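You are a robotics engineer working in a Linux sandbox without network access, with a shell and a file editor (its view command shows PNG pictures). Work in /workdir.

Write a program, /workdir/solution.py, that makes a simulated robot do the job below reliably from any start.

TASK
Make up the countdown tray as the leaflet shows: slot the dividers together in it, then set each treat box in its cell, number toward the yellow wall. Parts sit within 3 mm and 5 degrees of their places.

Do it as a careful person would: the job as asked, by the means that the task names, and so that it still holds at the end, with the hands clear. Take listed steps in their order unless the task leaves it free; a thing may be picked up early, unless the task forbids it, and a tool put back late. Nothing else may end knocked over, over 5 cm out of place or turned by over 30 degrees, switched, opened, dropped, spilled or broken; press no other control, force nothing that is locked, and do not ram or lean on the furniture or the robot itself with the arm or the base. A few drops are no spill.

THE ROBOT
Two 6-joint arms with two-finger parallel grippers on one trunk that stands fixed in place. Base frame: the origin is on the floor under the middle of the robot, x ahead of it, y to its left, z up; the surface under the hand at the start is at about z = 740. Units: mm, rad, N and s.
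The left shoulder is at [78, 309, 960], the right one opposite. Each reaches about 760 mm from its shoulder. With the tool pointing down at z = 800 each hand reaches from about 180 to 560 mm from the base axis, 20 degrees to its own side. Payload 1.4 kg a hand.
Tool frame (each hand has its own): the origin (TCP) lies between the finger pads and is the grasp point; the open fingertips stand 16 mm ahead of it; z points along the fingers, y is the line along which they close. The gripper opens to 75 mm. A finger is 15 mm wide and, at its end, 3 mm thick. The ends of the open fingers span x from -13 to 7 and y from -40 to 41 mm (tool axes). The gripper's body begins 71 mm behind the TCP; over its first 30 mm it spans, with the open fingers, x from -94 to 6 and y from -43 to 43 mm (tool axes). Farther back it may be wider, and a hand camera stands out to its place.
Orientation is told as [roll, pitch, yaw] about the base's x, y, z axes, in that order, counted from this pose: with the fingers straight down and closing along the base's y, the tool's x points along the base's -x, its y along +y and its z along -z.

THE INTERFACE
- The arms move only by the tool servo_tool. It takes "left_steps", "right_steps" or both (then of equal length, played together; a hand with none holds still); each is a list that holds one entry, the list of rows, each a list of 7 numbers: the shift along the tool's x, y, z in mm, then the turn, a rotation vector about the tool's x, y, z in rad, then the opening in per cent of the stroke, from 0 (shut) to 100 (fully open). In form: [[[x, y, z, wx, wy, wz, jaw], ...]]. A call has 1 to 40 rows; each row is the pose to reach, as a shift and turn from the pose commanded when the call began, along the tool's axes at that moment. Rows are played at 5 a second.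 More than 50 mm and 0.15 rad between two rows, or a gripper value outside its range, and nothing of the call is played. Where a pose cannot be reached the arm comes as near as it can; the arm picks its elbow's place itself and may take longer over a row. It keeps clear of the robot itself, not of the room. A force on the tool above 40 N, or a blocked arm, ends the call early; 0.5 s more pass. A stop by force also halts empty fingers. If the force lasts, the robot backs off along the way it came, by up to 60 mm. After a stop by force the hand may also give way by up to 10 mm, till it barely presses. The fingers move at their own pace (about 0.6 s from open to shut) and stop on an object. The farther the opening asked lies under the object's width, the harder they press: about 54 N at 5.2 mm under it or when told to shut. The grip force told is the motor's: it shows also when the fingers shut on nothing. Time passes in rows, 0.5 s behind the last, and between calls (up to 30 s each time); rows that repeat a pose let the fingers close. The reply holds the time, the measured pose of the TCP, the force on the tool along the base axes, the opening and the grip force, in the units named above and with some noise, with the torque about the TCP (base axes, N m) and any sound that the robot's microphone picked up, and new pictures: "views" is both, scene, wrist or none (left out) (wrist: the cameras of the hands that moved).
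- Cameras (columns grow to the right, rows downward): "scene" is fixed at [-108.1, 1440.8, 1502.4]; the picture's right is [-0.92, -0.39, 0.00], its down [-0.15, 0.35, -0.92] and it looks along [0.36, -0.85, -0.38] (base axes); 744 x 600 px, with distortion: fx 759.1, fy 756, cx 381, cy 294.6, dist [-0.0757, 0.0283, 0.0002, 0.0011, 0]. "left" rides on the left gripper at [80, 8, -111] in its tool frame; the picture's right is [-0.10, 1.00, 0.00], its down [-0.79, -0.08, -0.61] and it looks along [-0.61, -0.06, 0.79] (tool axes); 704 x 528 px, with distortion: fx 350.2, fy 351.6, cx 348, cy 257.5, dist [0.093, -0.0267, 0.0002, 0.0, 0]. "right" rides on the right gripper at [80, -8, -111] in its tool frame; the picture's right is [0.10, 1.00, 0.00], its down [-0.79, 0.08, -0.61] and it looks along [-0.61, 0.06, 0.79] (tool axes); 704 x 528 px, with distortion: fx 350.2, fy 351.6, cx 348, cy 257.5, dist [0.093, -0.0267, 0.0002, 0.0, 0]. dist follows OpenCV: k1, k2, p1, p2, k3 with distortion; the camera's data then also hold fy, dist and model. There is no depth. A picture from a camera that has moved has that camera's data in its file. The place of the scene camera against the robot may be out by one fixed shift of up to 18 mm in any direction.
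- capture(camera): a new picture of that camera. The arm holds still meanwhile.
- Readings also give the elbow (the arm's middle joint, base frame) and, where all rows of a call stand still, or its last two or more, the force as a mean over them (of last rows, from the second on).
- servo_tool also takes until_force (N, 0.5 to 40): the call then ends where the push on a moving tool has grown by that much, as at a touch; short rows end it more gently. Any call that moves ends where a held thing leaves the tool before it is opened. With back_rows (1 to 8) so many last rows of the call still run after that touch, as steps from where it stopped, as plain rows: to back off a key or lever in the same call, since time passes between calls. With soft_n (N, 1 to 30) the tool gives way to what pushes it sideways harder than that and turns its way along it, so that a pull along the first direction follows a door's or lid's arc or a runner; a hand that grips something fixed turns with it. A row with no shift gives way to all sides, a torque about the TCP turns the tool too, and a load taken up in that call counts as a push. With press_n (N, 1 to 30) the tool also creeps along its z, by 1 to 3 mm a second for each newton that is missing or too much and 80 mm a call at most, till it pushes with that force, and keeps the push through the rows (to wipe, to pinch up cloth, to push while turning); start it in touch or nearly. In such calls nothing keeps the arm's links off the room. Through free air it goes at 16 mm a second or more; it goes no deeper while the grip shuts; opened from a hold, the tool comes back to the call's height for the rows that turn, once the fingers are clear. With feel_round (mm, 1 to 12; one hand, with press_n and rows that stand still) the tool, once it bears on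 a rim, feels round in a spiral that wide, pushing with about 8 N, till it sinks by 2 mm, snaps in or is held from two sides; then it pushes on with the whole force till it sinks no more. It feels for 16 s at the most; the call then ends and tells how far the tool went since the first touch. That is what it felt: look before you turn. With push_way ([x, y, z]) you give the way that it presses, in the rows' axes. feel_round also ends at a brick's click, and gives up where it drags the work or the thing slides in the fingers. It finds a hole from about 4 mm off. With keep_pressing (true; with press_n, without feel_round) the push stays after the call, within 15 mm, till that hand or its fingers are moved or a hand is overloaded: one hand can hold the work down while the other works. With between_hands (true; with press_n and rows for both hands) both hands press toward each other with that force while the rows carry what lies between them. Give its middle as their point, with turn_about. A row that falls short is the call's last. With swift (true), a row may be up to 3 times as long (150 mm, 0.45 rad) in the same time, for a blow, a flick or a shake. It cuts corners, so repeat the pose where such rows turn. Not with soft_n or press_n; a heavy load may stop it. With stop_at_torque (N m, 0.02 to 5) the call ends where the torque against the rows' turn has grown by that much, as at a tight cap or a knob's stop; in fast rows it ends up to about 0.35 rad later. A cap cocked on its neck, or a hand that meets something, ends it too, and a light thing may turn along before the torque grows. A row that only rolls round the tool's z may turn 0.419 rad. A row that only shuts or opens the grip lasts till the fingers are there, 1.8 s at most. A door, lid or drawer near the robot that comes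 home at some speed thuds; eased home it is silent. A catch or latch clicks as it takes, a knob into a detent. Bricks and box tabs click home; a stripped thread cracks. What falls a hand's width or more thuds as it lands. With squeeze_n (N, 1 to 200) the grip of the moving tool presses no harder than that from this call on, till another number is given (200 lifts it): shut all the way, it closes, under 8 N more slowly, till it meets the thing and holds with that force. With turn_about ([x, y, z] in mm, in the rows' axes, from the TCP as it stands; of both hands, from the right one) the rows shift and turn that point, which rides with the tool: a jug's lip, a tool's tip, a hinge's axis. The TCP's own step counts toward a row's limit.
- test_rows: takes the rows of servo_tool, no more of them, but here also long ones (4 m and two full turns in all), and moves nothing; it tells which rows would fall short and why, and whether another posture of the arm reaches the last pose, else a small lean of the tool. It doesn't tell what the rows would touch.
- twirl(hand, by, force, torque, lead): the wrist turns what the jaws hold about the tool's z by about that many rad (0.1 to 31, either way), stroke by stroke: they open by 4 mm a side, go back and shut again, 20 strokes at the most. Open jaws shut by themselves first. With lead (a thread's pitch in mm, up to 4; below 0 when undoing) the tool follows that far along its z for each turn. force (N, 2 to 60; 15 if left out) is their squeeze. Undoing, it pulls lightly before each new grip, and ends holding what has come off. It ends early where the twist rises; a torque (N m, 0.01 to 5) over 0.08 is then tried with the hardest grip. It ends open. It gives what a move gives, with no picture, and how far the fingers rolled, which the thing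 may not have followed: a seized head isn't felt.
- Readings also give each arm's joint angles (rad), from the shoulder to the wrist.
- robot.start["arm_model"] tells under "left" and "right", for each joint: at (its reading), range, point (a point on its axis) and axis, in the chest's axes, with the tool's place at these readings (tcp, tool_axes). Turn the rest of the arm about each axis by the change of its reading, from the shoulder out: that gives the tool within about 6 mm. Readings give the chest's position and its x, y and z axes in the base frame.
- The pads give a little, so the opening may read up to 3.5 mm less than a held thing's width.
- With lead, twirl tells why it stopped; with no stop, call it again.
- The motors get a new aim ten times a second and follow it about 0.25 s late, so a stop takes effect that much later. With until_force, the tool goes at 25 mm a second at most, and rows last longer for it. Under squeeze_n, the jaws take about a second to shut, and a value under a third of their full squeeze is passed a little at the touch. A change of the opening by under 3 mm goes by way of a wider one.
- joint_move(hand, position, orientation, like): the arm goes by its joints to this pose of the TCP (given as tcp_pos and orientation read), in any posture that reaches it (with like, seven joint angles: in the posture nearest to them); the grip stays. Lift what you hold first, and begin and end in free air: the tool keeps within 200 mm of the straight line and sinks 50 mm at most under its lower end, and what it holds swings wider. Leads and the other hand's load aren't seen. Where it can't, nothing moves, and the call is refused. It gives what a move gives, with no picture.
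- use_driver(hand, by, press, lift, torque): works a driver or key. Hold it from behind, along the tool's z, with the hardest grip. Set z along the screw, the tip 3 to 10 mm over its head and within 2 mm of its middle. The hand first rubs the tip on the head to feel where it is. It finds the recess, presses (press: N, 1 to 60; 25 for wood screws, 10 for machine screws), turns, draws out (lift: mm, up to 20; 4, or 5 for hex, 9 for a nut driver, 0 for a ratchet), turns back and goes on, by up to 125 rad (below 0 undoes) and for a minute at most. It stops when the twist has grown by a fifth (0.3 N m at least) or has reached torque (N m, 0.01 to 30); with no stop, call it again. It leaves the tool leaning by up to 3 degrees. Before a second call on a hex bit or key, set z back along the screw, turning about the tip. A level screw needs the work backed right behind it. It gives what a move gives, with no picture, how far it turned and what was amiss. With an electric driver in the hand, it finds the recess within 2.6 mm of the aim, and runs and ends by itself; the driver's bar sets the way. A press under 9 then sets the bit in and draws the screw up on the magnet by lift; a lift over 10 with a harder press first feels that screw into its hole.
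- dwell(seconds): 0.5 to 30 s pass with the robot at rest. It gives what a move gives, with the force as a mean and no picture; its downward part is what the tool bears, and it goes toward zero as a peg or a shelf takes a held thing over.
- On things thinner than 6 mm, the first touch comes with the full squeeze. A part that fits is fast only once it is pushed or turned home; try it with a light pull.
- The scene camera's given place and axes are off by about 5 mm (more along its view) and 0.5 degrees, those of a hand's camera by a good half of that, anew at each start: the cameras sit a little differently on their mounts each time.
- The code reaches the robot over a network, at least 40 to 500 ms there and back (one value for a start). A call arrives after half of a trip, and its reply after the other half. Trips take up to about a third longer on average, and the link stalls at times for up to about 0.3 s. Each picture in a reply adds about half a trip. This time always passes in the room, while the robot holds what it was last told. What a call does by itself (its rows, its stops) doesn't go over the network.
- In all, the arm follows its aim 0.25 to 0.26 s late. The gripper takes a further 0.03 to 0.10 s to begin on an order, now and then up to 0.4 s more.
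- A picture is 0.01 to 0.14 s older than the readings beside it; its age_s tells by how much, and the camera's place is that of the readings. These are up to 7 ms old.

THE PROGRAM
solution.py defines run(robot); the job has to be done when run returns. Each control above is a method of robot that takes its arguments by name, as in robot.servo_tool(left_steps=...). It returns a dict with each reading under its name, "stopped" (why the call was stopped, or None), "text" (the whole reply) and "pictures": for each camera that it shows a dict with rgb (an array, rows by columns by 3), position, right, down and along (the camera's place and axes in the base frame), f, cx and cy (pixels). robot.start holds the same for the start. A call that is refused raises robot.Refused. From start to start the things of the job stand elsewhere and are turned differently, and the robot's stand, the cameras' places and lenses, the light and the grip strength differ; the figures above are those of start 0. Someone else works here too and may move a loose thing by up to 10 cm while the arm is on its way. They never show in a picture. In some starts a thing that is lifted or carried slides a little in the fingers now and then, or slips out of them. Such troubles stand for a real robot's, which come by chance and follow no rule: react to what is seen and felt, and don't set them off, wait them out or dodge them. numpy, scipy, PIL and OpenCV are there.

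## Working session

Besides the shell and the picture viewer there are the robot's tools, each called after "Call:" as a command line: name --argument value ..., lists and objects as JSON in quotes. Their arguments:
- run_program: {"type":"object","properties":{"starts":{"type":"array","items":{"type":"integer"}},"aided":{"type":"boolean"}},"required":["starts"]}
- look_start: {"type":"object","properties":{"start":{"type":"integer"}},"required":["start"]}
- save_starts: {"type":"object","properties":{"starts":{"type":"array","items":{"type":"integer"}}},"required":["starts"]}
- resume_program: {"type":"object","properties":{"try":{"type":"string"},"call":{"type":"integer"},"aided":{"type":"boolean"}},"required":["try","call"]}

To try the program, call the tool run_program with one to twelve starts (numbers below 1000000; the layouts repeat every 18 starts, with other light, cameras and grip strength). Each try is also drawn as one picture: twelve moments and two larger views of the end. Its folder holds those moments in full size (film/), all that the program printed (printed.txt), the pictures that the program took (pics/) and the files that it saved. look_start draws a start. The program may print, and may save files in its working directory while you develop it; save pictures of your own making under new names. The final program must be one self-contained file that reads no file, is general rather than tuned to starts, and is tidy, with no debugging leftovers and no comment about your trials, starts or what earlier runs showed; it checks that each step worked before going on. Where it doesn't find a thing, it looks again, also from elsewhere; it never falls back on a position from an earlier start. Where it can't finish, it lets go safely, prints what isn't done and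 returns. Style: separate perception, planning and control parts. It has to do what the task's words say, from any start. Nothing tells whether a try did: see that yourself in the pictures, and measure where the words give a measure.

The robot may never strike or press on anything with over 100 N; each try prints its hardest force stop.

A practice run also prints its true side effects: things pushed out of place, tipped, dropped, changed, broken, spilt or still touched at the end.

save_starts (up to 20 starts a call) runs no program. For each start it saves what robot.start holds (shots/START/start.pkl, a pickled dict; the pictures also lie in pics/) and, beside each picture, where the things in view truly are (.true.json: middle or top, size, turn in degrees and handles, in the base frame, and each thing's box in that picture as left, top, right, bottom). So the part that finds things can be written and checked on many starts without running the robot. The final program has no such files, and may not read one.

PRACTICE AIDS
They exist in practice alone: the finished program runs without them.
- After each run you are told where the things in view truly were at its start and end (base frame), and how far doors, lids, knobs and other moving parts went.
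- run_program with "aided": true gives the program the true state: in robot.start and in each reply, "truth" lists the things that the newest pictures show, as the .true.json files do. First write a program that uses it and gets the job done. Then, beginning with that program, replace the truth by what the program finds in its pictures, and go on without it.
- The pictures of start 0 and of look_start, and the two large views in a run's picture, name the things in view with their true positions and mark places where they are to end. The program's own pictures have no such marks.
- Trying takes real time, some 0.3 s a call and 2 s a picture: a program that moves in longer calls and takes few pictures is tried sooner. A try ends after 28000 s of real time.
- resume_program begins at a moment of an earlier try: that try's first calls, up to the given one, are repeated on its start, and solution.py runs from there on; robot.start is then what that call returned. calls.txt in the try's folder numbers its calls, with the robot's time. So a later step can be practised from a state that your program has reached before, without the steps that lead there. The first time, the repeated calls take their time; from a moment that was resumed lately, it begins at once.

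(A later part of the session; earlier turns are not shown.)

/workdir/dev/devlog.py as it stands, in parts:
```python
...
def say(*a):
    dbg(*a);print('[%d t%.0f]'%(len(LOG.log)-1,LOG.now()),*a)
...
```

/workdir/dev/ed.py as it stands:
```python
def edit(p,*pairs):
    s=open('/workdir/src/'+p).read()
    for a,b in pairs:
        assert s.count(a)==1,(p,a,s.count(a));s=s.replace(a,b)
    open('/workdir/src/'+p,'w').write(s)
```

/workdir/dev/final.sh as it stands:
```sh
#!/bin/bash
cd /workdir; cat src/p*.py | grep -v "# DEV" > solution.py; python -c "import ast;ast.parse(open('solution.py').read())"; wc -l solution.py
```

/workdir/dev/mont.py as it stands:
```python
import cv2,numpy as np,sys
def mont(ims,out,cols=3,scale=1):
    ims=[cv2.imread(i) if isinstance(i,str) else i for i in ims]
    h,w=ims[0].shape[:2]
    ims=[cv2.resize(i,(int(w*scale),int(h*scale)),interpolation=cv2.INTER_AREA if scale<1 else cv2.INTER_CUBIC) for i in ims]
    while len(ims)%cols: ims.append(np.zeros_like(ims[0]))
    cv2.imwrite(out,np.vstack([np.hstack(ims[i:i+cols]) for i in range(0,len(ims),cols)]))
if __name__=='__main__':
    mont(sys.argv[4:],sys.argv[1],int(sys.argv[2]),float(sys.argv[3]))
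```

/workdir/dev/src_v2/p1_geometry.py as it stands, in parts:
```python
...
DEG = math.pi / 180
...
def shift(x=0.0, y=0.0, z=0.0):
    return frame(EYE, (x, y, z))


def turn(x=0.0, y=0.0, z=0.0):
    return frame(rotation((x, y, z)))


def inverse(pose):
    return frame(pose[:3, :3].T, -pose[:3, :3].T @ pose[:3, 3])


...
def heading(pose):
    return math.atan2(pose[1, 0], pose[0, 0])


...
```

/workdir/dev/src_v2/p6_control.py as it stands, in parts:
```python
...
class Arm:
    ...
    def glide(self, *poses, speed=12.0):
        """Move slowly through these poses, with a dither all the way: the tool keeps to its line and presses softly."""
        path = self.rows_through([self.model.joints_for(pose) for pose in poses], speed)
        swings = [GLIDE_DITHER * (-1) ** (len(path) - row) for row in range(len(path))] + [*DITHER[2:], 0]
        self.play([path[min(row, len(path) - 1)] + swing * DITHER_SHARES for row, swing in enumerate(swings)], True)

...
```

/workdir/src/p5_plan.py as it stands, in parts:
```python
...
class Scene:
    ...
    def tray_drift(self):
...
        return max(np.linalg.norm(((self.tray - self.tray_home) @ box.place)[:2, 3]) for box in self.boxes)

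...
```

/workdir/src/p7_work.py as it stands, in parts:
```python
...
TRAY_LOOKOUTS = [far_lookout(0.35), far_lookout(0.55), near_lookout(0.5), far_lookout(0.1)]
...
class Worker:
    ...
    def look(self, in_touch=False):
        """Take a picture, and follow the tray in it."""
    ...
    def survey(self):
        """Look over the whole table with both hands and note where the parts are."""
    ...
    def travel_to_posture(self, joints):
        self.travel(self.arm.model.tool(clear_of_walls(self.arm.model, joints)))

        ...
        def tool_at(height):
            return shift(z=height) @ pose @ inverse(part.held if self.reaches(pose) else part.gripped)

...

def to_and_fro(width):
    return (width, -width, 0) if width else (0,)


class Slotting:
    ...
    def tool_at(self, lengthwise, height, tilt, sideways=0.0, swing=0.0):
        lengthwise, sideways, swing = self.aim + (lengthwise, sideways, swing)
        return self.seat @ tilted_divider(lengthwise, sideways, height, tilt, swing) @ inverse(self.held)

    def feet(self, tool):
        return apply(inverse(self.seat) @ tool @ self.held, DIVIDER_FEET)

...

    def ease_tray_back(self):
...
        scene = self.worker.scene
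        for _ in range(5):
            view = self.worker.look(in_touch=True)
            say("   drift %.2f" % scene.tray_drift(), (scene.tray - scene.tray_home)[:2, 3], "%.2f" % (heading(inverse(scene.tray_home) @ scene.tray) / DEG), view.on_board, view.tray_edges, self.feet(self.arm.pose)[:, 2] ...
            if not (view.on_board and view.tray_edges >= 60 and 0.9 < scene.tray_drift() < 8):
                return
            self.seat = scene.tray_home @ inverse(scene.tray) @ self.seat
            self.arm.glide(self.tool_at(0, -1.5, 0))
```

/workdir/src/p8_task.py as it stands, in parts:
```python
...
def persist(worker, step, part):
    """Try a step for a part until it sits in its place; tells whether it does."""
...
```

```bash
cd /workdir && cat dev/lib.py | head -60; sed -n '/^def fit_board/,/^def /p;/^def find_board/,/^def /p;/^def fit_tray/,/^def /p' src/p4_*.py | head -90; sed -n '/^class View/,/def project/p' src/p4_see.py | head -40
```

```text
import glob,pickle,sys,json
sys.path.insert(0,'/workdir/dev')
from mont import mont
for _f in sorted(glob.glob('/workdir/src/p*.py')): exec(compile(open(_f).read(),_f,'exec'))
def dbg(*a): pass
say=print
np.set_printoptions(precision=2,suppress=True,linewidth=200)
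class Fake:
    def __init__(s,start): s.start=start
def truth(s):
    T={}
    for c in ['scene','right','left']:
        for t in json.load(open(f'/workdir/shots/{s}/pics/000_{c}.true.json'))['things']: T.setdefault(t['name'],t)
    d=min([t for c in ['scene','right','left'] for t in json.load(open(f'/workdir/shots/{s}/pics/000_{c}.true.json'))['things'] if 'divider' in t['name']],key=lambda t:t['centre'][1])
    T['tray']=(d['centre'][0],d['centre'][1]-125)
    return T
def bgr(v): return v.rgb[...,::-1].astype(np.uint8).copy()
def dots(im,uv,col,r=1):
    for p in np.clip(uv,-9999,9999): cv2.circle(im,tuple(np.round(p).astype(int)),r,col,-1)
def load_views():
    V=[]
    for o in pickle.load(open('/workdir/dev/views.pkl','rb')):
        v=View(o['pic'],o['grey']/o['grey'].sum());v.__dict__.update({k:x for k,x in o.items() if k!='pic'});v.hidden=hand_mask(v,v.h,v.gap,v.mount,3);v.on_board=True;g=mat_grey(fit_board(v,v.camera,spread(.5,.1),np.eye(4)));v.palette=Palette(g if g is not None else np.full(3,v.level/3.1));V.append(v)
    return V
def raw_views(run):
    import os
    d=glob.glob('/workdir/runs/%s*'%run)[0]
    return pickle.load(open(d+'/views.pkl','rb')) if os.path.exists(d+'/views.pkl') else pickle.load(open(d+'/log.pkl','rb'))[1]
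def run_views(run,regrey=False):
    V={}
    for i,o in raw_views(run).items():
        v=View(o['pic'],o['grey']/o['grey'].sum());v.__dict__.update({k:x for k,x in o.items() if k!='pic'});v.i=i;v.hidden=hand_mask(v,v.h,v.gap,v.mount,3);g=mat_grey(fit_board(v,v.camera,spread(.5,.1),v.tray)) if regrey else None;v.palette=Palette(v.grey if g is None else g);V[i]=v
    return V
def zoom(v,box,sc,fits=(),blocks=(),gamma=0.7):
    x0,y0,x1,y1=box;im=(255*(v.rgb[y0:y1,x0:x1,::-1]/255.)**gamma).astype(np.uint8);im=cv2.resize(im,None,fx=sc,fy=sc,interpolation=cv2.INTER_CUBIC)
    P=lambda uv:(uv-[x0-.5,y0-.5])*sc
    for f in fits:
        dots(im,P(f.matches[:,5:7])[np.abs(f.errors)<.8],(0,255,0));dots(im,P(f.matches[:,5:7])[np.abs(f.errors)>=.8],(0,0,255))
    for pose,b,col in blocks:
        for fs in (1,2): dots(im,P(v.project(apply(pose,block_edges(inverse(pose)[:3,3],b,1.0,fs,0)[0]))),col,0)
    return im
def run_log(run): return pickle.load(open(glob.glob('/workdir/runs/%s*'%run)[0]+'/log.pkl','rb'))[0]
def state_at(o):
    sc=Scene();sc.tray=o['tray'];sc.base=o['base']
    for p,d in zip(sc.dividers+sc.boxes,o['parts']): p.__dict__.update({k:x for k,x in d.items() if k!='shape'})
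    m=ArmModel(o['h'],o['mount']);m.__dict__.update(o['model']);return sc,m
def joints_at(L,i,h): return backward(h,inverse(arm_root(h))@read_tool(L[i][2],h))
def fit_board(view, camera, covariance, tray=None):
    """Fit the mat, starting from an expected camera pose with its covariance in the camera's axes.

    Where the tray's pose is not known yet, the tray stands at the origin and is fitted along.
    """
    to_tray = np.eye(4) if tray is None else inverse(tray)

    def find_edges(pose, reach):
        eye = inverse(pose)[:3, 3]

        def unhidden(points, ways):
            free = ~ray_hits_block(apply(to_tray, eye), apply(to_tray, points), (-88, -88, -1), (88, 88, 34))
            return points[free], ways[free]

        borders = [unhidden(*MAT_OUTLINE)] + ([block_edges(eye, TRAY, 4)] if tray is None else [])
        found = [mat_border_matches(view, pose, *join(borders), reach)]
        if reach <= (3 if tray is None else 10):
            found.append(grid_matches(view, pose, *unhidden(*MAT_GRID), reach))
        return np.vstack(found)

    deviations = np.sqrt(np.diag(covariance))
    pixels = 3.5 * view.focal[0] * (deviations[:3].max() / max(camera[2, 3], 100) + deviations[3:].max())
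    return Fit(view, inverse(camera), adjoint(camera) @ (4 * covariance) @ adjoint(camera).T, find_edges, reaches_from(pixels))


def board_fit_is_good(fit):
def find_board(view, camera):
    """Fit of the mat with the tray on it, anywhere in a picture; None if they do not show."""
    fits = []
    for guess in guess_board(view, camera):
        fit = fit_board(view, inverse(fit_board(view, guess, spread(8, 2)).pose), spread(2, 0.5))
        found = fit.matches[np.abs(fit.errors) < 0.8]
        on_sides, on_ends = (np.isin(found[:, axis], np.array(MAT)[:, axis]).sum() for axis in (0, 1))
        on_tray = (found[:, 2] > 1).sum()
        fit.counts = (fit.inliers, len(fit.errors), on_sides, on_ends, on_tray)  # DEV
        if board_fit_is_good(fit) and fit.inliers >= 300 and on_sides >= 30 and on_ends + on_tray >= 40:
            fits.append((fit.inliers + 5 * (on_sides + on_ends + on_tray), fit))
    return max(fits, key=lambda scored: scored[0], default=(0, None))[1]


# ---- The hand itself --------------------------------------------------------------------

FINGER_FACE, FINGER_TIP = 7.5, 11.7                  # x and z of the finger's corner that the camera sees
FINGER_BACKS = ((2.0, 6.0, 8.3, 21.3), (2.6, 6.5, 8.8, 21.7))      # thickness of either finger ...
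FINGER_LEVELS = (8.7, -13.3, -19.3, -50.3)                         # ... at these z
FINGER_SECTIONS = ((12.2, -8, 2.6), (-16, -20, 7), (-54, -55, 23.5), (-71, -90, 23.5))    # z, least x and thickness


def finger_lines(hand, gap):
def fit_tray(view, tray, covariance, dividers=()):
    """Fit the tray, together with the dividers that sit in it, given as colour and place."""
    def find_edges(pose, reach):
        eye = inverse(pose)[:3, 3]
        points, ways = block_edges(eye, TRAY, 3)
        crisp = (points[:, 0] > TRAY[0][0]) | (points[:, 2] > 0)     # the foot of the yellow wall is blurred
        found = [mat_border_matches(view, pose, points[crisp], ways[crisp], reach)]
        if reach <= 4:
            points, ways = join([block_edges(eye, TRAY, 3, faces_seen=2), far_rims(eye)])
            for colour in ("wood", "yellow"):
                found.append(crease_matches(view, pose, points, ways, reach, colour, 0.3))
            for colour, place in dividers:
                points, ways = block_edges(apply(inverse(place), eye), DIVIDER, 4)
                top = (points[:, 2] == DIVIDER[1][2]) & (np.abs(points[:, 0]) < 75)
                found.append(outline_matches(view, pose, apply(place, points[top]), ways[top] @ place[:3, :3].T, reach, colour, 0.03))
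        return np.vstack(found)

    expected = inverse(view.camera) @ tray
    return Fit(view, expected, covariance, find_edges, reaches_from(max(12, pixels_for(view, expected, covariance, 100))))


def unless_far_better(stayed, moved):
class View:
    """One picture of a hand camera. `camera` is its pose in the board frame, once that is known."""

    def __init__(self, picture, cast):
        self.rgb, self.cast = picture["rgb"].astype(np.float32), cast
        self.size = np.array(self.rgb.shape[1::-1])
        self.focal = np.array([picture["f"], picture.get("fy", picture["f"])])
        self.centre = np.array([picture["cx"], picture["cy"]])
        self.distortion = np.array(picture.get("dist", np.zeros(5)), float)
        self.level = float(np.percentile(self.rgb[::4, ::4].sum(-1), 70))
        self.hidden = np.zeros(self.rgb.shape[:2], np.uint8)       # pixels that the hand covers
        self.camera = self.palette = self.labels = None
        self.on_board, self.tray_edges = False, 0                  # whether the mat was matched, and how much of the tray

    def project(self, points):
```

```bash
cd /workdir && printf 'def run(robot):\n    robot.dwell(seconds=0.5)\n' > solution.py; sed -n 97,101p runs/027_start146/calls.txt
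```

```text
97 210.3 s servo_tool
98 213.8 s servo_tool
99 213.9 s capture
100 217.4 s servo_tool
101 219.6 s servo_tool
```

Call:
resume_program --try "027_start146" --call 99

```text
start 146: the program ran to its end; ended at 215 s after 1 calls; force stops 0; side effects: none; picture: runs/029_start146/film.png
truly, at the start (base frame, mm): black divider middle [530.0, 120.0, 760.0], turned 0.0 degrees; purple divider middle [530.0, 162.0, 760.0], turned 0.0 degrees; black divider middle [530.0, 204.0, 760.0], turned 0.0 degrees; purple divider middle [530.0, 246.0, 760.0], turned 0.0 degrees; orange treat box middle [578.0, -521.0, 769.0], turned -162.0 degrees; white treat box middle [500.0, 422.0, 769.0], turned 77.0 degrees; green treat box middle [462.0, -233.0, 775.0], turned 153.0 degrees; purple treat box middle [688.0, -425.0, 775.0], turned 76.0 degrees; yellow treat box middle [404.0, 365.0, 772.0], turned 40.0 degrees; red treat box middle [661.0, -244.0, 775.0], turned -32.0 degrees; teal treat box middle [542.0, -148.0, 775.0], turned -57.0 degrees; pink treat box middle [676.0, 370.0, 772.0], turned 84.0 degrees; black treat box middle [461.0, -335.0, 775.0], turned -30.0 degrees
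truly, at the end (base frame, mm): black divider middle [559.0, -6.0, 764.0], turned -90.0 degrees; purple divider middle [533.0, -33.0, 764.0], turned 0.0 degrees; black divider middle [506.0, -6.0, 764.0], turned -90.0 degrees; purple divider middle [533.0, 20.0, 764.0], turned 0.0 degrees; orange treat box middle [578.0, -521.0, 769.0], turned -162.0 degrees; white treat box middle [500.0, 422.0, 769.0], turned 77.0 degrees; green treat box middle [462.0, -233.0, 775.0], turned 153.0 degrees; purple treat box middle [688.0, -425.0, 775.0], turned 76.0 degrees; yellow treat box middle [404.0, 365.0, 772.0], turned 40.0 degrees; red treat box middle [661.0, -244.0, 775.0], turned -32.0 degrees; teal treat box middle [542.0, -148.0, 775.0], turned -57.0 degrees; pink treat box middle [676.0, 370.0, 772.0], turned 84.0 degrees; black treat box middle [461.0, -335.0, 775.0], turned -30.0 degrees; countdown project board middle [565.0, -55.0, 747.0], turned -90.0 degrees; countdown tray middle [532.0, -6.0, 762.0], turned -90.0 degrees; countdown leaflet middle [838.0, -26.0, 873.0], turned -92.0 degrees
```

```bash
cd /workdir && cp dev/final_v2.py solution.py
```

```text
(no output)
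```

```bash
cd /workdir && python - <<'E'
import sys,re; sys.path.insert(0,'dev')
s=open('src/p7_work.py').read()
i=s.index("    def ease_tray_back(self):")
s=s[:i]+'''    def ease_tray_back(self):
        """The light tray gives way a little to each divider; slide it back by the seated one, while that is still held."""
        def has_drifted(by):
            view = self.worker.look(in_touch=True)
            say("   drift %.2f" % scene.tray_drift(), (scene.tray - scene.tray_home)[:2, 3], "%.2f" % (heading(inverse(scene.tray_home) @ scene.tray) / DEG), view.on_board, view.tray_edges, self.feet(self.arm.pose)[:, 2])  # DEV
            return view.on_board and view.tray_edges >= 60 and by < scene.tray_drift() < 8

        scene = self.worker.scene
        place = inverse(scene.tray) @ self.seat
        if not has_drifted(1.4):
            return
        for _ in range(7):
            self.seat = scene.tray_home @ inverse(scene.tray) @ self.seat
            self.arm.glide(self.tool_at(0, -1, 0))
            if not has_drifted(0.9):
                break
        self.seat = scene.tray @ place
        self.arm.glide(self.tool_at(0, -2.5, 0))


'''
open('src/p7_work.py','w').write(s)
E
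tail -c 200 dev/src_v2/p7_work.py | cat -A | tail -4; head -c 100 src/p8_task.py | cat -A | head -2
cat > dev/four.py <<'E'


# ---- DEV ONLY: the dividers alone, with a made-up home for the tray
def make_up_tray(worker):
    worker.survey()
    rng = np.random.default_rng(int(abs(worker.robot.start["pictures"]["scene"]["rgb"][::7, ::7].astype(int).sum())))
    a = rng.uniform(0, 2 * math.pi)
    worker.scene.tray_home = shift(3 * math.cos(a), 3 * math.sin(a)) @ turn(z=rng.choice([-0.8, 0.8]) * DEG) @ worker.scene.tray
    say("HOME", worker.scene.tray_home[:2, 3], heading(worker.scene.tray_home) / DEG)
    all(persist(worker, place_divider, part) for part in worker.scene.dividers)
    for lookout in TRAY_LOOKOUTS[:2]:
        worker.travel_to_posture(lookout)
        view = worker.look()
        say("END", view.tray_edges, worker.scene.tray[:2, 3], "%.2f" % (heading(worker.scene.tray) / DEG), "%.2f" % worker.scene.tray_drift())
E
bash dev/build.sh dev/devlog.py dev/four.py
```

```text
        dbg("      home", self.feet(self.arm.pose).ravel())  # DEV$
        return self.feet(self.arm.pose)[:, 2].max() < 10$
$
$
# ======================================================================================$
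# The task$
```

Call:
run_program --starts '[146,145,149,140]'

```text
start 146: the program ran to its end; ended at 264 s after 126 calls; force stops 0; side effects: none; picture: runs/030_start146/film.png
truly, at the start (base frame, mm): black divider middle [530.0, 120.0, 760.0], turned 0.0 degrees; purple divider middle [530.0, 162.0, 760.0], turned 0.0 degrees; black divider middle [530.0, 204.0, 760.0], turned 0.0 degrees; purple divider middle [530.0, 246.0, 760.0], turned 0.0 degrees; orange treat box middle [578.0, -521.0, 769.0], turned -162.0 degrees; white treat box middle [500.0, 422.0, 769.0], turned 77.0 degrees; green treat box middle [462.0, -233.0, 775.0], turned 153.0 degrees; purple treat box middle [688.0, -425.0, 775.0], turned 76.0 degrees; yellow treat box middle [404.0, 365.0, 772.0], turned 40.0 degrees; red treat box middle [661.0, -244.0, 775.0], turned -32.0 degrees; teal treat box middle [542.0, -148.0, 775.0], turned -57.0 degrees; pink treat box middle [676.0, 370.0, 772.0], turned 84.0 degrees; black treat box middle [461.0, -335.0, 775.0], turned -30.0 degrees
truly, at the end (base frame, mm): black divider middle [555.0, -8.0, 764.0], turned -91.0 degrees; purple divider middle [529.0, -34.0, 764.0], turned -1.0 degrees; black divider middle [502.0, -8.0, 764.0], turned -91.0 degrees; purple divider middle [529.0, 18.0, 764.0], turned -1.0 degrees; orange treat box middle [578.0, -521.0, 769.0], turned -162.0 degrees; white treat box middle [500.0, 422.0, 769.0], turned 77.0 degrees; green treat box middle [462.0, -233.0, 775.0], turned 153.0 degrees; purple treat box middle [688.0, -425.0, 775.0], turned 76.0 degrees; yellow treat box middle [404.0, 365.0, 772.0], turned 40.0 degrees; red treat box middle [661.0, -244.0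, 775.0], turned -32.0 degrees; teal treat box middle [542.0, -148.0, 775.0], turned -57.0 degrees; pink treat box middle [676.0, 370.0, 772.0], turned 84.0 degrees; black treat box middle [461.0, -335.0, 775.0], turned -30.0 degrees
[18 t25] HOME [-0.94 -2.42] -0.8799112014433624
[18 t25] black divider
[40 t84]    divider 129 133 [-80.52   0.08   0.88  80.48   0.16   1.08]
[40 t84] black divider
[64 t138]    divider 144 147 [-80.51   0.04   1.26  80.49   0.08   0.81]
[64 t138] purple divider
[87 t190]    divider 128 134 [-80.57  -0.02  -0.04  80.43  -0.19   0.19]
[87 t190] purple divider
[104 t230]    drift 3.96 [2.6  2.72] -0.15 True 268 [-0.04  1.18]
[106 t233]    drift 3.81 [2.47 2.61] -0.17 True 263 [0.65 1.6 ]
[108 t236]    drift 3.59 [2.49 2.52] -0.04 True 270 [-0.05  2.16]
[110 t238]    drift 2.97 [1.7  1.84] 0.35 True 242 [0.12 2.91]
[112 t241]    drift 2.73 [1.42 1.65] 0.42 True 238 [0.04 3.32]
[114 t243]    drift 1.40 [0.79 0.66] 0.28 True 197 [0.19 3.56]
[116 t246]    drift 0.48 [ 0.01 -0.11] 0.30 True 199 [0.24 3.79]
[121 t254]    divider 141 144 [-80.61  -0.05  -0.06  80.39  -0.29   0.45]
[123 t258] END 352 [-1.52 -2.19] -0.56 1.02
[125 t260] END 312 [-1.56 -2.27] -0.59 0.98
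Not in place: green treat box, white treat box, orange treat box, red treat box, yellow treat box, purple treat box, black treat box, pink treat box, teal treat box.
real 568 cpu 22 calls 127 pics 41

start 145: the program ran to its end; ended at 225 s after 111 calls; force stops 0; side effects: none; picture: runs/030_start145/film.png
truly, at the start (base frame, mm): black divider middle [480.0, -30.0, 760.0], turned 0.0 degrees; purple divider middle [480.0, 12.0, 760.0], turned 0.0 degrees; black divider middle [480.0, 54.0, 760.0], turned 0.0 degrees; purple divider middle [480.0, 96.0, 760.0], turned 0.0 degrees; orange treat box middle [299.0, -249.0, 769.0], turned 120.0 degrees; white treat box middle [406.0, 285.0, 769.0], turned 62.0 degrees; green treat box middle [630.0, -237.0, 775.0], turned 11.0 degrees; purple treat box middle [509.0, -681.0, 769.0], turned -111.0 degrees; yellow treat box middle [646.0, 156.0, 775.0], turned -3.0 degrees; red treat box middle [529.0, -321.0, 775.0], turned -104.0 degrees; teal treat box middle [467.0, -479.0, 775.0], turned 35.0 degrees; pink treat box middle [351.0, 174.0, 773.0], turned 94.0 degrees; black treat box middle [627.0, -367.0, 775.0], turned -35.0 degrees
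truly, at the end (base frame, mm): black divider middle [506.0, -153.0, 764.0], turned 91.0 degrees; purple divider middle [480.0, -179.0, 764.0], turned 1.0 degrees; black divider middle [453.0, -153.0, 764.0], turned 91.0 degrees; purple divider middle [479.0, -126.0, 764.0], turned 1.0 degrees; orange treat box middle [299.0, -249.0, 769.0], turned 120.0 degrees; white treat box middle [406.0, 285.0, 769.0], turned 62.0 degrees; green treat box middle [630.0, -237.0, 775.0], turned 11.0 degrees; purple treat box middle [509.0, -681.0, 769.0], turned -111.0 degrees; yellow treat box middle [646.0, 156.0, 775.0], turned -3.0 degrees; red treat box middle [529.0, -321.0, 775.0], turned -104.0 degrees; teal treat box middle [467.0, -479.0, 775.0], turned 35.0 degrees; pink treat box middle [351.0, 174.0, 773.0], turned 93.0 degrees; black treat box middle [627.0, -367.0, 775.0], turned -35.0 degrees
[18 t22] HOME [-1.2  3. ] 0.9240039290063643
[18 t22] black divider
[36 t69]    divider 164 167 [-80.52  -0.02   0.28  80.47  -0.1    1.3 ]
[36 t69] black divider
[54 t111]    divider 143 143 [-80.47   0.07  -0.67  80.53   0.14   0.23]
[54 t111] purple divider
[76 t159]    divider 142 142 [-80.6    0.02   0.18  80.4    0.23   0.4 ]
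[76 t159] purple divider
[93 t198]    drift 4.00 [ 1.16 -2.83] -0.77 True 246 [0.08 0.52]
[95 t200]    drift 4.00 [ 1.08 -2.87] -0.76 True 245 [0.07 0.55]
[97 t203]    drift 3.79 [ 1.23 -2.7 ] -0.67 True 247 [0.03 0.79]
[99 t206]    drift 2.76 [ 1.02 -2.11] -0.34 True 256 [0.23 1.13]
[101 t208]    drift 0.80 [ 0.49 -0.56] 0.04 True 248 [-0.01  1.72]
[106 t216]    divider 114 114 [-80.61   0.07   0.64  80.39   0.32   0.5 ]
[108 t219] END 335 [-0.62  2.13] 1.01 1.16
[110 t221] END 367 [-0.55  2.26] 1.09 1.20
Not in place: green treat box, white treat box, orange treat box, red treat box, yellow treat box, purple treat box, black treat box, pink treat box, teal treat box.
real 502 cpu 21 calls 112 pics 36

start 149: the program ran to its end; ended at 232 s after 120 calls; force stops 0; side effects: none; picture: runs/030_start149/film.png
truly, at the start (base frame, mm): black divider middle [530.0, 270.0, 760.0], turned 0.0 degrees; purple divider middle [530.0, 312.0, 760.0], turned 0.0 degrees; black divider middle [530.0, 354.0, 760.0], turned 0.0 degrees; purple divider middle [530.0, 396.0, 760.0], turned 0.0 degrees; orange treat box middle [540.0, -62.0, 775.0], turned -10.0 degrees; white treat box middle [532.0, 553.0, 769.0], turned -116.0 degrees; green treat box middle [441.0, -357.0, 769.0], turned -136.0 degrees; purple treat box middle [563.0, -171.0, 775.0], turned 7.0 degrees; yellow treat box middle [447.0, 508.0, 773.0], turned -137.0 degrees; red treat box middle [477.0, 15.0, 775.0], turned -6.0 degrees; teal treat box middle [709.0, -214.0, 775.0], turned -56.0 degrees; pink treat box middle [666.0, 206.0, 775.0], turned -80.0 degrees; black treat box middle [638.0, 5.0, 775.0], turned 75.0 degrees; countdown tray middle [530.0, 145.0, 762.0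], turned -90.0 degrees; countdown project board middle [565.0, 95.0, 747.0], turned -90.0 degrees
truly, at the end (base frame, mm): black divider middle [560.0, 143.0, 764.0], turned -89.0 degrees; purple divider middle [534.0, 117.0, 764.0], turned 1.0 degrees; black divider middle [507.0, 142.0, 764.0], turned -89.0 degrees; purple divider middle [533.0, 169.0, 764.0], turned 1.0 degrees; orange treat box middle [540.0, -62.0, 775.0], turned -10.0 degrees; white treat box middle [532.0, 553.0, 769.0], turned -116.0 degrees; green treat box middle [441.0, -357.0, 769.0], turned -136.0 degrees; purple treat box middle [563.0, -171.0, 775.0], turned 7.0 degrees; yellow treat box middle [447.0, 508.0, 773.0], turned -137.0 degrees; red treat box middle [477.0, 15.0, 775.0], turned -6.0 degrees; teal treat box middle [709.0, -214.0, 775.0], turned -56.0 degrees; pink treat box middle [666.0, 206.0, 775.0], turned -80.0 degrees; black treat box middle [638.0, 5.0, 775.0], turned 75.0 degrees
[18 t21] HOME [ 1.89 -2.1 ] 0.7236313474371169
[18 t21] black divider
[42 t78]    divider 170 171 [-80.51  -0.01   1.14  80.49   0.03  -0.09]
[42 t78] black divider
[62 t123]    divider 171 172 [-80.56   0.07   1.27  80.44   0.2    0.3 ]
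[62 t123] purple divider
[81 t164]    divider 154 156 [-80.54   0.05  -0.41  80.46  -0.06   0.05]
[81 t164] purple divider
[96 t198]    drift 5.04 [-2.58  3.72] -0.40 True 276 [0.28 0.89]
[98 t200]    drift 4.79 [-2.38  3.6 ] -0.37 True 286 [1.93 0.76]
[100 t203]    drift 3.50 [-1.65  3.01] -0.05 True 289 [2.27 0.77]
[102 t205]    drift 2.33 [-0.33  1.91] 0.36 True 295 [3.01 0.73]
[104 t208]    drift 1.95 [0.   1.57] 0.37 True 296 [2.99 0.6 ]
[106 t210]    drift 1.69 [0.37 1.19] 0.37 True 283 [2.77 0.64]
[108 t212]    drift 1.46 [0.78 0.75] 0.29 True 297 [2.97 0.84]
[110 t215]    drift 1.44 [1.19 0.35] 0.17 True 289 [1.4  0.44]
[115 t222]    divider 154 154 [-80.55   0.04  -0.54  80.45  -0.1    0.13]
[117 t226] END 337 [ 2.99 -1.62] 0.92 1.44
[119 t228] END 371 [ 2.99 -1.65] 0.92 1.42
Not in place: green treat box, white treat box, orange treat box, red treat box, yellow treat box, purple treat box, black treat box, pink treat box, teal treat box.
real 541 cpu 21 calls 121 pics 42

start 140: the program ran to its end; ended at 301 s after 129 calls; force stops 0; side effects: none; picture: runs/030_start140/film.png
truly, at the start (base frame, mm): black divider middle [480.0, 70.0, 760.0], turned 0.0 degrees; purple divider middle [480.0, 112.0, 760.0], turned 0.0 degrees; black divider middle [480.0, 154.0, 760.0], turned 0.0 degrees; purple divider middle [480.0, 196.0, 760.0], turned 0.0 degrees; orange treat box middle [488.0, -255.0, 775.0], turned -174.0 degrees; white treat box middle [252.0, 259.0, 769.0], turned -34.0 degrees; green treat box middle [298.0, -237.0, 769.0], turned 159.0 degrees; purple treat box middle [607.0, -241.0, 775.0], turned -22.0 degrees; yellow treat box middle [353.0, 173.0, 773.0], turned -90.0 degrees; red treat box middle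 [570.0, -335.0, 775.0], turned 114.0 degrees; teal treat box middle [299.0, -412.0, 769.0], turned -76.0 degrees; pink treat box middle [615.0, 127.0, 775.0], turned 55.0 degrees; black treat box middle [409.0, -237.0, 775.0], turned -179.0 degrees; countdown project board middle [515.0, -105.0, 747.0], turned -90.0 degrees; countdown tray middle [480.0, -55.0, 762.0], turned -90.0 degrees
truly, at the end (base frame, mm): black divider middle [503.0, -51.0, 764.0], turned 91.0 degrees; purple divider middle [478.0, -78.0, 764.0], turned 1.0 degrees; black divider middle [450.0, -52.0, 764.0], turned -89.0 degrees; purple divider middle [477.0, -25.0, 764.0], turned 1.0 degrees; orange treat box middle [488.0, -255.0, 775.0], turned -174.0 degrees; white treat box middle [252.0, 259.0, 769.0], turned -34.0 degrees; green treat box middle [298.0, -237.0, 769.0], turned 159.0 degrees; purple treat box middle [607.0, -241.0, 775.0], turned -22.0 degrees; yellow treat box middle [352.0, 173.0, 773.0], turned -90.0 degrees; red treat box middle [570.0, -335.0, 775.0], turned 114.0 degrees; teal treat box middle [299.0, -412.0, 769.0], turned -76.0 degrees; pink treat box middle [615.0, 127.0, 775.0], turned 55.0 degrees; black treat box middle [409.0, -237.0, 775.0], turned -179.0 degrees
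[18 t28] HOME [-2.16  2.87] 0.7821940088182822
[18 t28] black divider
[36 t82]    divider 153 156 [-80.53  -0.09   0.62  80.47  -0.16   0.89]
[36 t82] black divider
[55 t134]    divider 155 155 [-80.57   0.11   0.99  80.43   0.28   0.51]
[55 t134] purple divider
[71 t175]    missed
[89 t217]    divider 142 142 [-80.58   0.02  -0.66  80.41  -0.21   0.32]
[89 t217] purple divider
[105 t258]    drift 5.83 [ 3.1  -3.44] -0.92 True 273 [-0.37 -0.11]
[107 t262]    drift 5.13 [ 2.91 -3.07] -0.69 True 285 [-0.53  1.38]
[109 t265]    drift 2.80 [ 1.72 -2.11] -0.06 True 282 [0.32 2.96]
[111 t269]    drift 1.12 [ 0.25 -0.45] 0.47 True 239 [0.82 3.59]
[113 t272]    drift 0.96 [ 0.18 -0.3 ] 0.47 True 237 [0.46 3.12]
[115 t275]    drift 1.41 [-0.85  0.83] 0.17 True 245 [1.37 3.7 ]
[117 t278]    drift 1.41 [-0.86  0.95] 0.10 True 241 [1.29 3.46]
[119 t281]    drift 1.42 [-0.87  1.09] -0.02 True 240 [1.4  3.03]
[124 t289]    divider 152 152 [-80.59  -0.06   0.47  80.41  -0.24   0.41]
[126 t293] END 431 [-3.08  3.95] 0.70 1.52
[128 t296] END 388 [-3.19  3.99] 0.74 1.58
Not in place: green treat box, white treat box, orange treat box, red treat box, yellow treat box, purple treat box, black treat box, pink treat box, teal treat box.
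real 643 cpu 23 calls 130 pics 43
```

```bash
cd /workdir && cp dev/final_v2.py solution.py
```

```text
(no output)
```

```bash
cd /workdir && python - <<'E'
import sys; sys.path.insert(0,'dev')
from ed import edit
edit('p7_work.py',
("by < scene.tray_drift() < 8","by < scene.tray_drift() < MOST_DRIFT"),
("if not has_drifted(1.4):","if not has_drifted(DRIFT_TO_UNDO):"),
("if not has_drifted(0.9):","if not has_drifted(DRIFT_TO_LEAVE):"),
("""        self.seat = scene.tray @ place
        self.arm.glide(self.tool_at(0, -2.5, 0))
""","""        self.seat = scene.tray @ place               # take the sideways push off before the fingers open
        self.arm.glide(self.tool_at(0, -2.5, 0))
"""),
("""def to_and_fro(width):""","""DRIFT_TO_LEAVE, DRIFT_TO_UNDO = 1.2, 1.5             # of the tray, from where it stood
MOST_DRIFT = 8.0                                     # a tray that stands farther off is left there


def to_and_fro(width):"""))
E
bash dev/final.sh && python dev/lint.py; cp solution.py dev/final_v3.py; diff dev/final_v2.py solution.py; md5sum solution.py
```

```text
2255 solution.py
unused top ['run']
unused methods []
attrs never read set()
go unused set() undefined {'exact', 'speed'}
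glide unused set() undefined {'speed'}
long [] blank3 []
[]
1161a1162
>         self.tray_home = np.eye(4)                   # where the tray stood before the work began
1179a1181,1184
>     def tray_drift(self):
>         """How far the cell that has moved most lies from where it was before the work began."""
>         return max(np.linalg.norm(((self.tray - self.tray_home) @ box.place)[:2, 3]) for box in self.boxes)
> 
1697a1703
>         self.scene.tray_home = self.scene.tray
1862a1869,1872
> DRIFT_TO_LEAVE, DRIFT_TO_UNDO = 1.2, 1.5             # of the tray, from where it stood
> MOST_DRIFT = 8.0                                     # a tray that stands farther off is left there
> 
> 
1937a1948,1965
>     def ease_tray_back(self):
>         """The light tray gives way a little to each divider; slide it back by the seated one, while that is still held."""
>         def has_drifted(by):
>             view = self.worker.look(in_touch=True)
>             return view.on_board and view.tray_edges >= 60 and by < scene.tray_drift() < MOST_DRIFT
> 
>         scene = self.worker.scene
>         place = inverse(scene.tray) @ self.seat
>         if not has_drifted(DRIFT_TO_UNDO):
>             return
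>         for _ in range(7):
>             self.seat = scene.tray_home @ inverse(scene.tray) @ self.seat
>             self.arm.glide(self.tool_at(0, -1, 0))
>             if not has_drifted(DRIFT_TO_LEAVE):
>                 break
>         self.seat = scene.tray @ place               # take the sideways push off before the fingers open
>         self.arm.glide(self.tool_at(0, -2.5, 0))
> 
1988c2016,2019
<         if Slotting(worker, worker.scene.tray @ place).succeeds():
---
>         slotting = Slotting(worker, worker.scene.tray @ place)
>         if slotting.succeeds():
>             if worker.load is worker.scene.dividers[-1]:
>                 slotting.ease_tray_back()
a3afa2fcab20a96706ffb94f74b26d2b  solution.py
```

Call:
run_program --starts '[150,151,152,153,154,155]'

```text
start 150: the program ran to its end; ended at 716 s after 278 calls; force stops 0; side effects: none; picture: runs/031_start150/film.png
truly, at the start (base frame, mm): black divider middle [530.0, 320.0, 760.0], turned 0.0 degrees; purple divider middle [530.0, 362.0, 760.0], turned 0.0 degrees; black divider middle [530.0, 404.0, 760.0], turned 0.0 degrees; purple divider middle [530.0, 446.0, 760.0], turned 0.0 degrees; orange treat box middle [533.0, -83.0, 775.0], turned 0.0 degrees; white treat box middle [624.0, 635.0, 769.0], turned -9.0 degrees; green treat box middle [515.0, -279.0, 772.0], turned 90.0 degrees; purple treat box middle [537.0, -172.0, 775.0], turned -113.0 degrees; yellow treat box middle [327.0, 260.0, 769.0], turned 138.0 degrees; red treat box middle [532.0, 5.0, 775.0], turned -156.0 degrees; teal treat box middle [427.0, -237.0, 775.0], turned -124.0 degrees; pink treat box middle [446.0, 588.0, 769.0], turned 20.0 degrees; black treat box middle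 [699.0, -176.0, 775.0], turned 107.0 degrees; countdown tray middle [530.0, 195.0, 762.0], turned -90.0 degrees; countdown project board middle [565.0, 145.0, 747.0], turned -90.0 degrees
truly, at the end (base frame, mm): black divider middle [557.0, 195.0, 764.0], turned -90.0 degrees; purple divider middle [531.0, 169.0, 764.0], turned 0.0 degrees; black divider middle [504.0, 195.0, 764.0], turned -90.0 degrees; purple divider middle [530.0, 222.0, 764.0], turned 0.0 degrees; orange treat box middle [584.0, 248.0, 779.0], turned -90.0 degrees; white treat box middle [583.0, 195.0, 779.0], turned -90.0 degrees; green treat box middle [583.0, 142.0, 779.0], turned -90.0 degrees; purple treat box middle [530.0, 249.0, 779.0], turned -90.0 degrees; yellow treat box middle [531.0, 195.0, 779.0], turned -90.0 degrees; red treat box middle [530.0, 142.0, 779.0], turned -90.0 degrees; teal treat box middle [477.0, 249.0, 779.0], turned -90.0 degrees; pink treat box middle [478.0, 195.0, 779.0], turned -90.0 degrees; black treat box middle [478.0, 143.0, 779.0], turned -90.0 degrees
The tray is made up.

start 151: the program ran to its end; ended at 768 s after 319 calls; force stops 0; side effects: none; picture: runs/031_start151/film.png
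truly, at the start (base frame, mm): black divider middle [530.0, 220.0, 760.0], turned 0.0 degrees; purple divider middle [530.0, 262.0, 760.0], turned 0.0 degrees; black divider middle [530.0, 304.0, 760.0], turned 0.0 degrees; purple divider middle [530.0, 346.0, 760.0], turned 0.0 degrees; orange treat box middle [531.0, -420.0, 769.0], turned -43.0 degrees; white treat box middle [714.0, 451.0, 774.0], turned 146.0 degrees; green treat box middle [334.0, -223.0, 769.0], turned 66.0 degrees; purple treat box middle [721.0, -284.0, 774.0], turned -51.0 degrees; yellow treat box middle [721.0, 315.0, 774.0], turned 147.0 degrees; red treat box middle [692.0, -34.0, 775.0], turned 60.0 degrees; teal treat box middle [593.0, -138.0, 775.0], turned -18.0 degrees; pink treat box middle [592.0, 497.0, 769.0], turned 108.0 degrees; black treat box middle [404.0, -316.0, 773.0], turned -17.0 degrees; countdown tray middle [530.0, 95.0, 762.0], turned -90.0 degrees; countdown project board middle [565.0, 45.0, 747.0], turned -90.0 degrees
truly, at the end (base frame, mm): black divider middle [558.0, 96.0, 764.0], turned -90.0 degrees; purple divider middle [531.0, 69.0, 764.0], turned 0.0 degrees; black divider middle [505.0, 96.0, 764.0], turned -90.0 degrees; purple divider middle [531.0, 122.0, 764.0], turned 0.0 degrees; orange treat box middle [584.0, 148.0, 779.0], turned -91.0 degrees; white treat box middle [586.0, 95.0, 779.0], turned -90.0 degrees; green treat box middle [584.0, 43.0, 779.0], turned -91.0 degrees; purple treat box middle [531.0, 149.0, 779.0], turned -91.0 degrees; yellow treat box middle [532.0, 96.0, 779.0], turned -90.0 degrees; red treat box middle [531.0, 43.0, 779.0], turned -90.0 degrees; teal treat box middle [479.0, 149.0, 779.0], turned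 -91.0 degrees; pink treat box middle [476.0, 96.0, 779.0], turned -90.0 degrees; black treat box middle [478.0, 42.0, 779.0], turned -91.0 degrees
The tray is made up.

start 152: the program ran to its end; ended at 692 s after 286 calls; force stops 0; side effects: none; picture: runs/031_start152/film.png
truly, at the start (base frame, mm): black divider middle [530.0, 120.0, 760.0], turned 0.0 degrees; purple divider middle [530.0, 162.0, 760.0], turned 0.0 degrees; black divider middle [530.0, 204.0, 760.0], turned 0.0 degrees; purple divider middle [530.0, 246.0, 760.0], turned 0.0 degrees; orange treat box middle [417.0, -352.0, 775.0], turned 85.0 degrees; white treat box middle [303.0, 222.0, 769.0], turned 175.0 degrees; green treat box middle [677.0, -370.0, 775.0], turned 149.0 degrees; purple treat box middle [516.0, -165.0, 775.0], turned -5.0 degrees; yellow treat box middle [670.0, 311.0, 775.0], turned -32.0 degrees; red treat box middle [401.0, -233.0, 773.0], turned 38.0 degrees; teal treat box middle [658.0, -520.0, 769.0], turned 36.0 degrees; pink treat box middle [657.0, 152.0, 775.0], turned 136.0 degrees; black treat box middle [430.0, -436.0, 775.0], turned 110.0 degrees; countdown tray middle [530.0, -5.0, 762.0], turned -90.0 degrees; countdown project board middle [565.0, -55.0, 747.0], turned -90.0 degrees
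truly, at the end (base frame, mm): black divider middle [557.0, -5.0, 764.0], turned -90.0 degrees; purple divider middle [530.0, -31.0, 764.0], turned -1.0 degrees; black divider middle [505.0, -5.0, 764.0], turned -90.0 degrees; purple divider middle [531.0, 21.0, 764.0], turned 0.0 degrees; orange treat box middle [584.0, 47.0, 779.0], turned -90.0 degrees; white treat box middle [583.0, -6.0, 779.0], turned -91.0 degrees; green treat box middle [582.0, -56.0, 779.0], turned -90.0 degrees; purple treat box middle [531.0, 49.0, 779.0], turned -90.0 degrees; yellow treat box middle [529.0, -6.0, 779.0], turned -91.0 degrees; red treat box middle [530.0, -59.0, 779.0], turned -91.0 degrees; teal treat box middle [478.0, 48.0, 779.0], turned -90.0 degrees; pink treat box middle [478.0, -5.0, 779.0], turned -91.0 degrees; black treat box middle [478.0, -58.0, 779.0], turned -90.0 degrees
The tray is made up.

start 153: the program ran to its end; ended at 612 s after 250 calls; force stops 0; side effects: none; picture: runs/031_start153/film.png
truly, at the start (base frame, mm): black divider middle [530.0, 120.0, 760.0], turned 0.0 degrees; purple divider middle [530.0, 162.0, 760.0], turned 0.0 degrees; black divider middle [530.0, 204.0, 760.0], turned 0.0 degrees; purple divider middle [530.0, 246.0, 760.0], turned 0.0 degrees; orange treat box middle [354.0, -251.0, 769.0], turned 54.0 degrees; white treat box middle [677.0, 216.0, 775.0], turned -108.0 degrees; green treat box middle [511.0, -321.0, 775.0], turned -109.0 degrees; purple treat box middle [453.0, -394.0, 775.0], turned -96.0 degrees; yellow treat box middle [512.0, 393.0, 769.0], turned 158.0 degrees; red treat box middle [481.0, -227.0, 775.0], turned 100.0 degrees; teal treat box middle [556.0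, -155.0, 775.0], turned 170.0 degrees; pink treat box middle [400.0, 158.0, 773.0], turned 167.0 degrees; black treat box middle [671.0, -302.0, 775.0], turned -139.0 degrees; countdown tray middle [530.0, -5.0, 762.0], turned -90.0 degrees; countdown project board middle [565.0, -55.0, 747.0], turned -90.0 degrees
truly, at the end (base frame, mm): black divider middle [558.0, -5.0, 764.0], turned -90.0 degrees; purple divider middle [531.0, -32.0, 764.0], turned -1.0 degrees; black divider middle [505.0, -5.0, 764.0], turned -90.0 degrees; purple divider middle [531.0, 22.0, 764.0], turned 0.0 degrees; orange treat box middle [585.0, 49.0, 779.0], turned -90.0 degrees; white treat box middle [585.0, -4.0, 779.0], turned -90.0 degrees; green treat box middle [585.0, -58.0, 779.0], turned -90.0 degrees; purple treat box middle [531.0, 49.0, 779.0], turned -90.0 degrees; yellow treat box middle [532.0, -4.0, 779.0], turned -91.0 degrees; red treat box middle [531.0, -56.0, 779.0], turned -90.0 degrees; teal treat box middle [478.0, 49.0, 779.0], turned -90.0 degrees; pink treat box middle [479.0, -3.0, 779.0], turned -90.0 degrees; black treat box middle [477.0, -57.0, 779.0], turned -90.0 degrees
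The tray is made up.

start 154: the program ran to its end; ended at 632 s after 271 calls; force stops 0; side effects: none; picture: runs/031_start154/film.png
truly, at the start (base frame, mm): black divider middle [480.0, 120.0, 760.0], turned 0.0 degrees; purple divider middle [480.0, 162.0, 760.0], turned 0.0 degrees; black divider middle [480.0, 204.0, 760.0], turned 0.0 degrees; purple divider middle [480.0, 246.0, 760.0], turned 0.0 degrees; orange treat box middle [571.0, -208.0, 775.0], turned -94.0 degrees; white treat box middle [552.0, 320.0, 775.0], turned 171.0 degrees; green treat box middle [634.0, -116.0, 775.0], turned 63.0 degrees; purple treat box middle [389.0, -235.0, 775.0], turned 109.0 degrees; yellow treat box middle [640.0, 174.0, 775.0], turned 89.0 degrees; red treat box middle [575.0, -393.0, 775.0], turned -6.0 degrees; teal treat box middle [446.0, -525.0, 769.0], turned 17.0 degrees; pink treat box middle [489.0, 445.0, 769.0], turned 122.0 degrees; black treat box middle [250.0, -335.0, 769.0], turned 85.0 degrees; countdown project board middle [515.0, -55.0, 747.0], turned -90.0 degrees; countdown tray middle [480.0, -5.0, 762.0], turned -90.0 degrees
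truly, at the end (base frame, mm): black divider middle [508.0, -5.0, 764.0], turned -90.0 degrees; purple divider middle [481.0, -31.0, 764.0], turned 0.0 degrees; black divider middle [454.0, -5.0, 764.0], turned -90.0 degrees; purple divider middle [481.0, 21.0, 764.0], turned 0.0 degrees; orange treat box middle [534.0, 47.0, 779.0], turned -90.0 degrees; white treat box middle [534.0, -5.0, 779.0], turned -90.0 degrees; green treat box middle [534.0, -58.0, 779.0], turned -90.0 degrees; purple treat box middle [481.0, 47.0, 779.0], turned -90.0 degrees; yellow treat box middle [482.0, -6.0, 779.0], turned -90.0 degrees; red treat box middle [481.0, -59.0, 779.0], turned -90.0 degrees; teal treat box middle [426.0, 49.0, 779.0], turned -90.0 degrees; pink treat box middle [428.0, -4.0, 779.0], turned -90.0 degrees; black treat box middle [428.0, -57.0, 779.0], turned -90.0 degrees
The tray is made up.

start 155: the program ran to its end; ended at 717 s after 283 calls; force stops 0; side effects: none; picture: runs/031_start155/film.png
truly, at the start (base frame, mm): black divider middle [530.0, 120.0, 760.0], turned 0.0 degrees; purple divider middle [530.0, 162.0, 760.0], turned 0.0 degrees; black divider middle [530.0, 204.0, 760.0], turned 0.0 degrees; purple divider middle [530.0, 246.0, 760.0], turned 0.0 degrees; orange treat box middle [338.0, -234.0, 769.0], turned -146.0 degrees; white treat box middle [472.0, 420.0, 769.0], turned 127.0 degrees; green treat box middle [499.0, -234.0, 775.0], turned 169.0 degrees; purple treat box middle [616.0, -446.0, 775.0], turned 155.0 degrees; yellow treat box middle [473.0, 289.0, 775.0], turned 163.0 degrees; red treat box middle [707.0, -205.0, 775.0], turned -91.0 degrees; teal treat box middle [668.0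, -349.0, 775.0], turned 37.0 degrees; pink treat box middle [671.0, 318.0, 775.0], turned 21.0 degrees; black treat box middle [333.0, -447.0, 769.0], turned -100.0 degrees
truly, at the end (base frame, mm): purple divider middle [530.0, -32.0, 764.0], turned 0.0 degrees; black divider middle [504.0, -5.0, 764.0], turned -90.0 degrees; purple divider middle [530.0, 22.0, 764.0], turned 0.0 degrees; orange treat box middle [583.0, 49.0, 779.0], turned -90.0 degrees; white treat box middle [584.0, -5.0, 779.0], turned -90.0 degrees; green treat box middle [583.0, -58.0, 779.0], turned -90.0 degrees; purple treat box middle [530.0, 48.0, 779.0], turned -90.0 degrees; yellow treat box middle [530.0, -3.0, 779.0], turned -89.0 degrees; red treat box middle [531.0, -57.0, 779.0], turned -90.0 degrees; teal treat box middle [477.0, 50.0, 779.0], turned -90.0 degrees; pink treat box middle [476.0, -6.0, 779.0], turned -89.0 degrees; black treat box middle [478.0, -59.0, 779.0], turned -90.0 degrees
The teal treat box: the fingers did not close on it.
The tray is made up.
```

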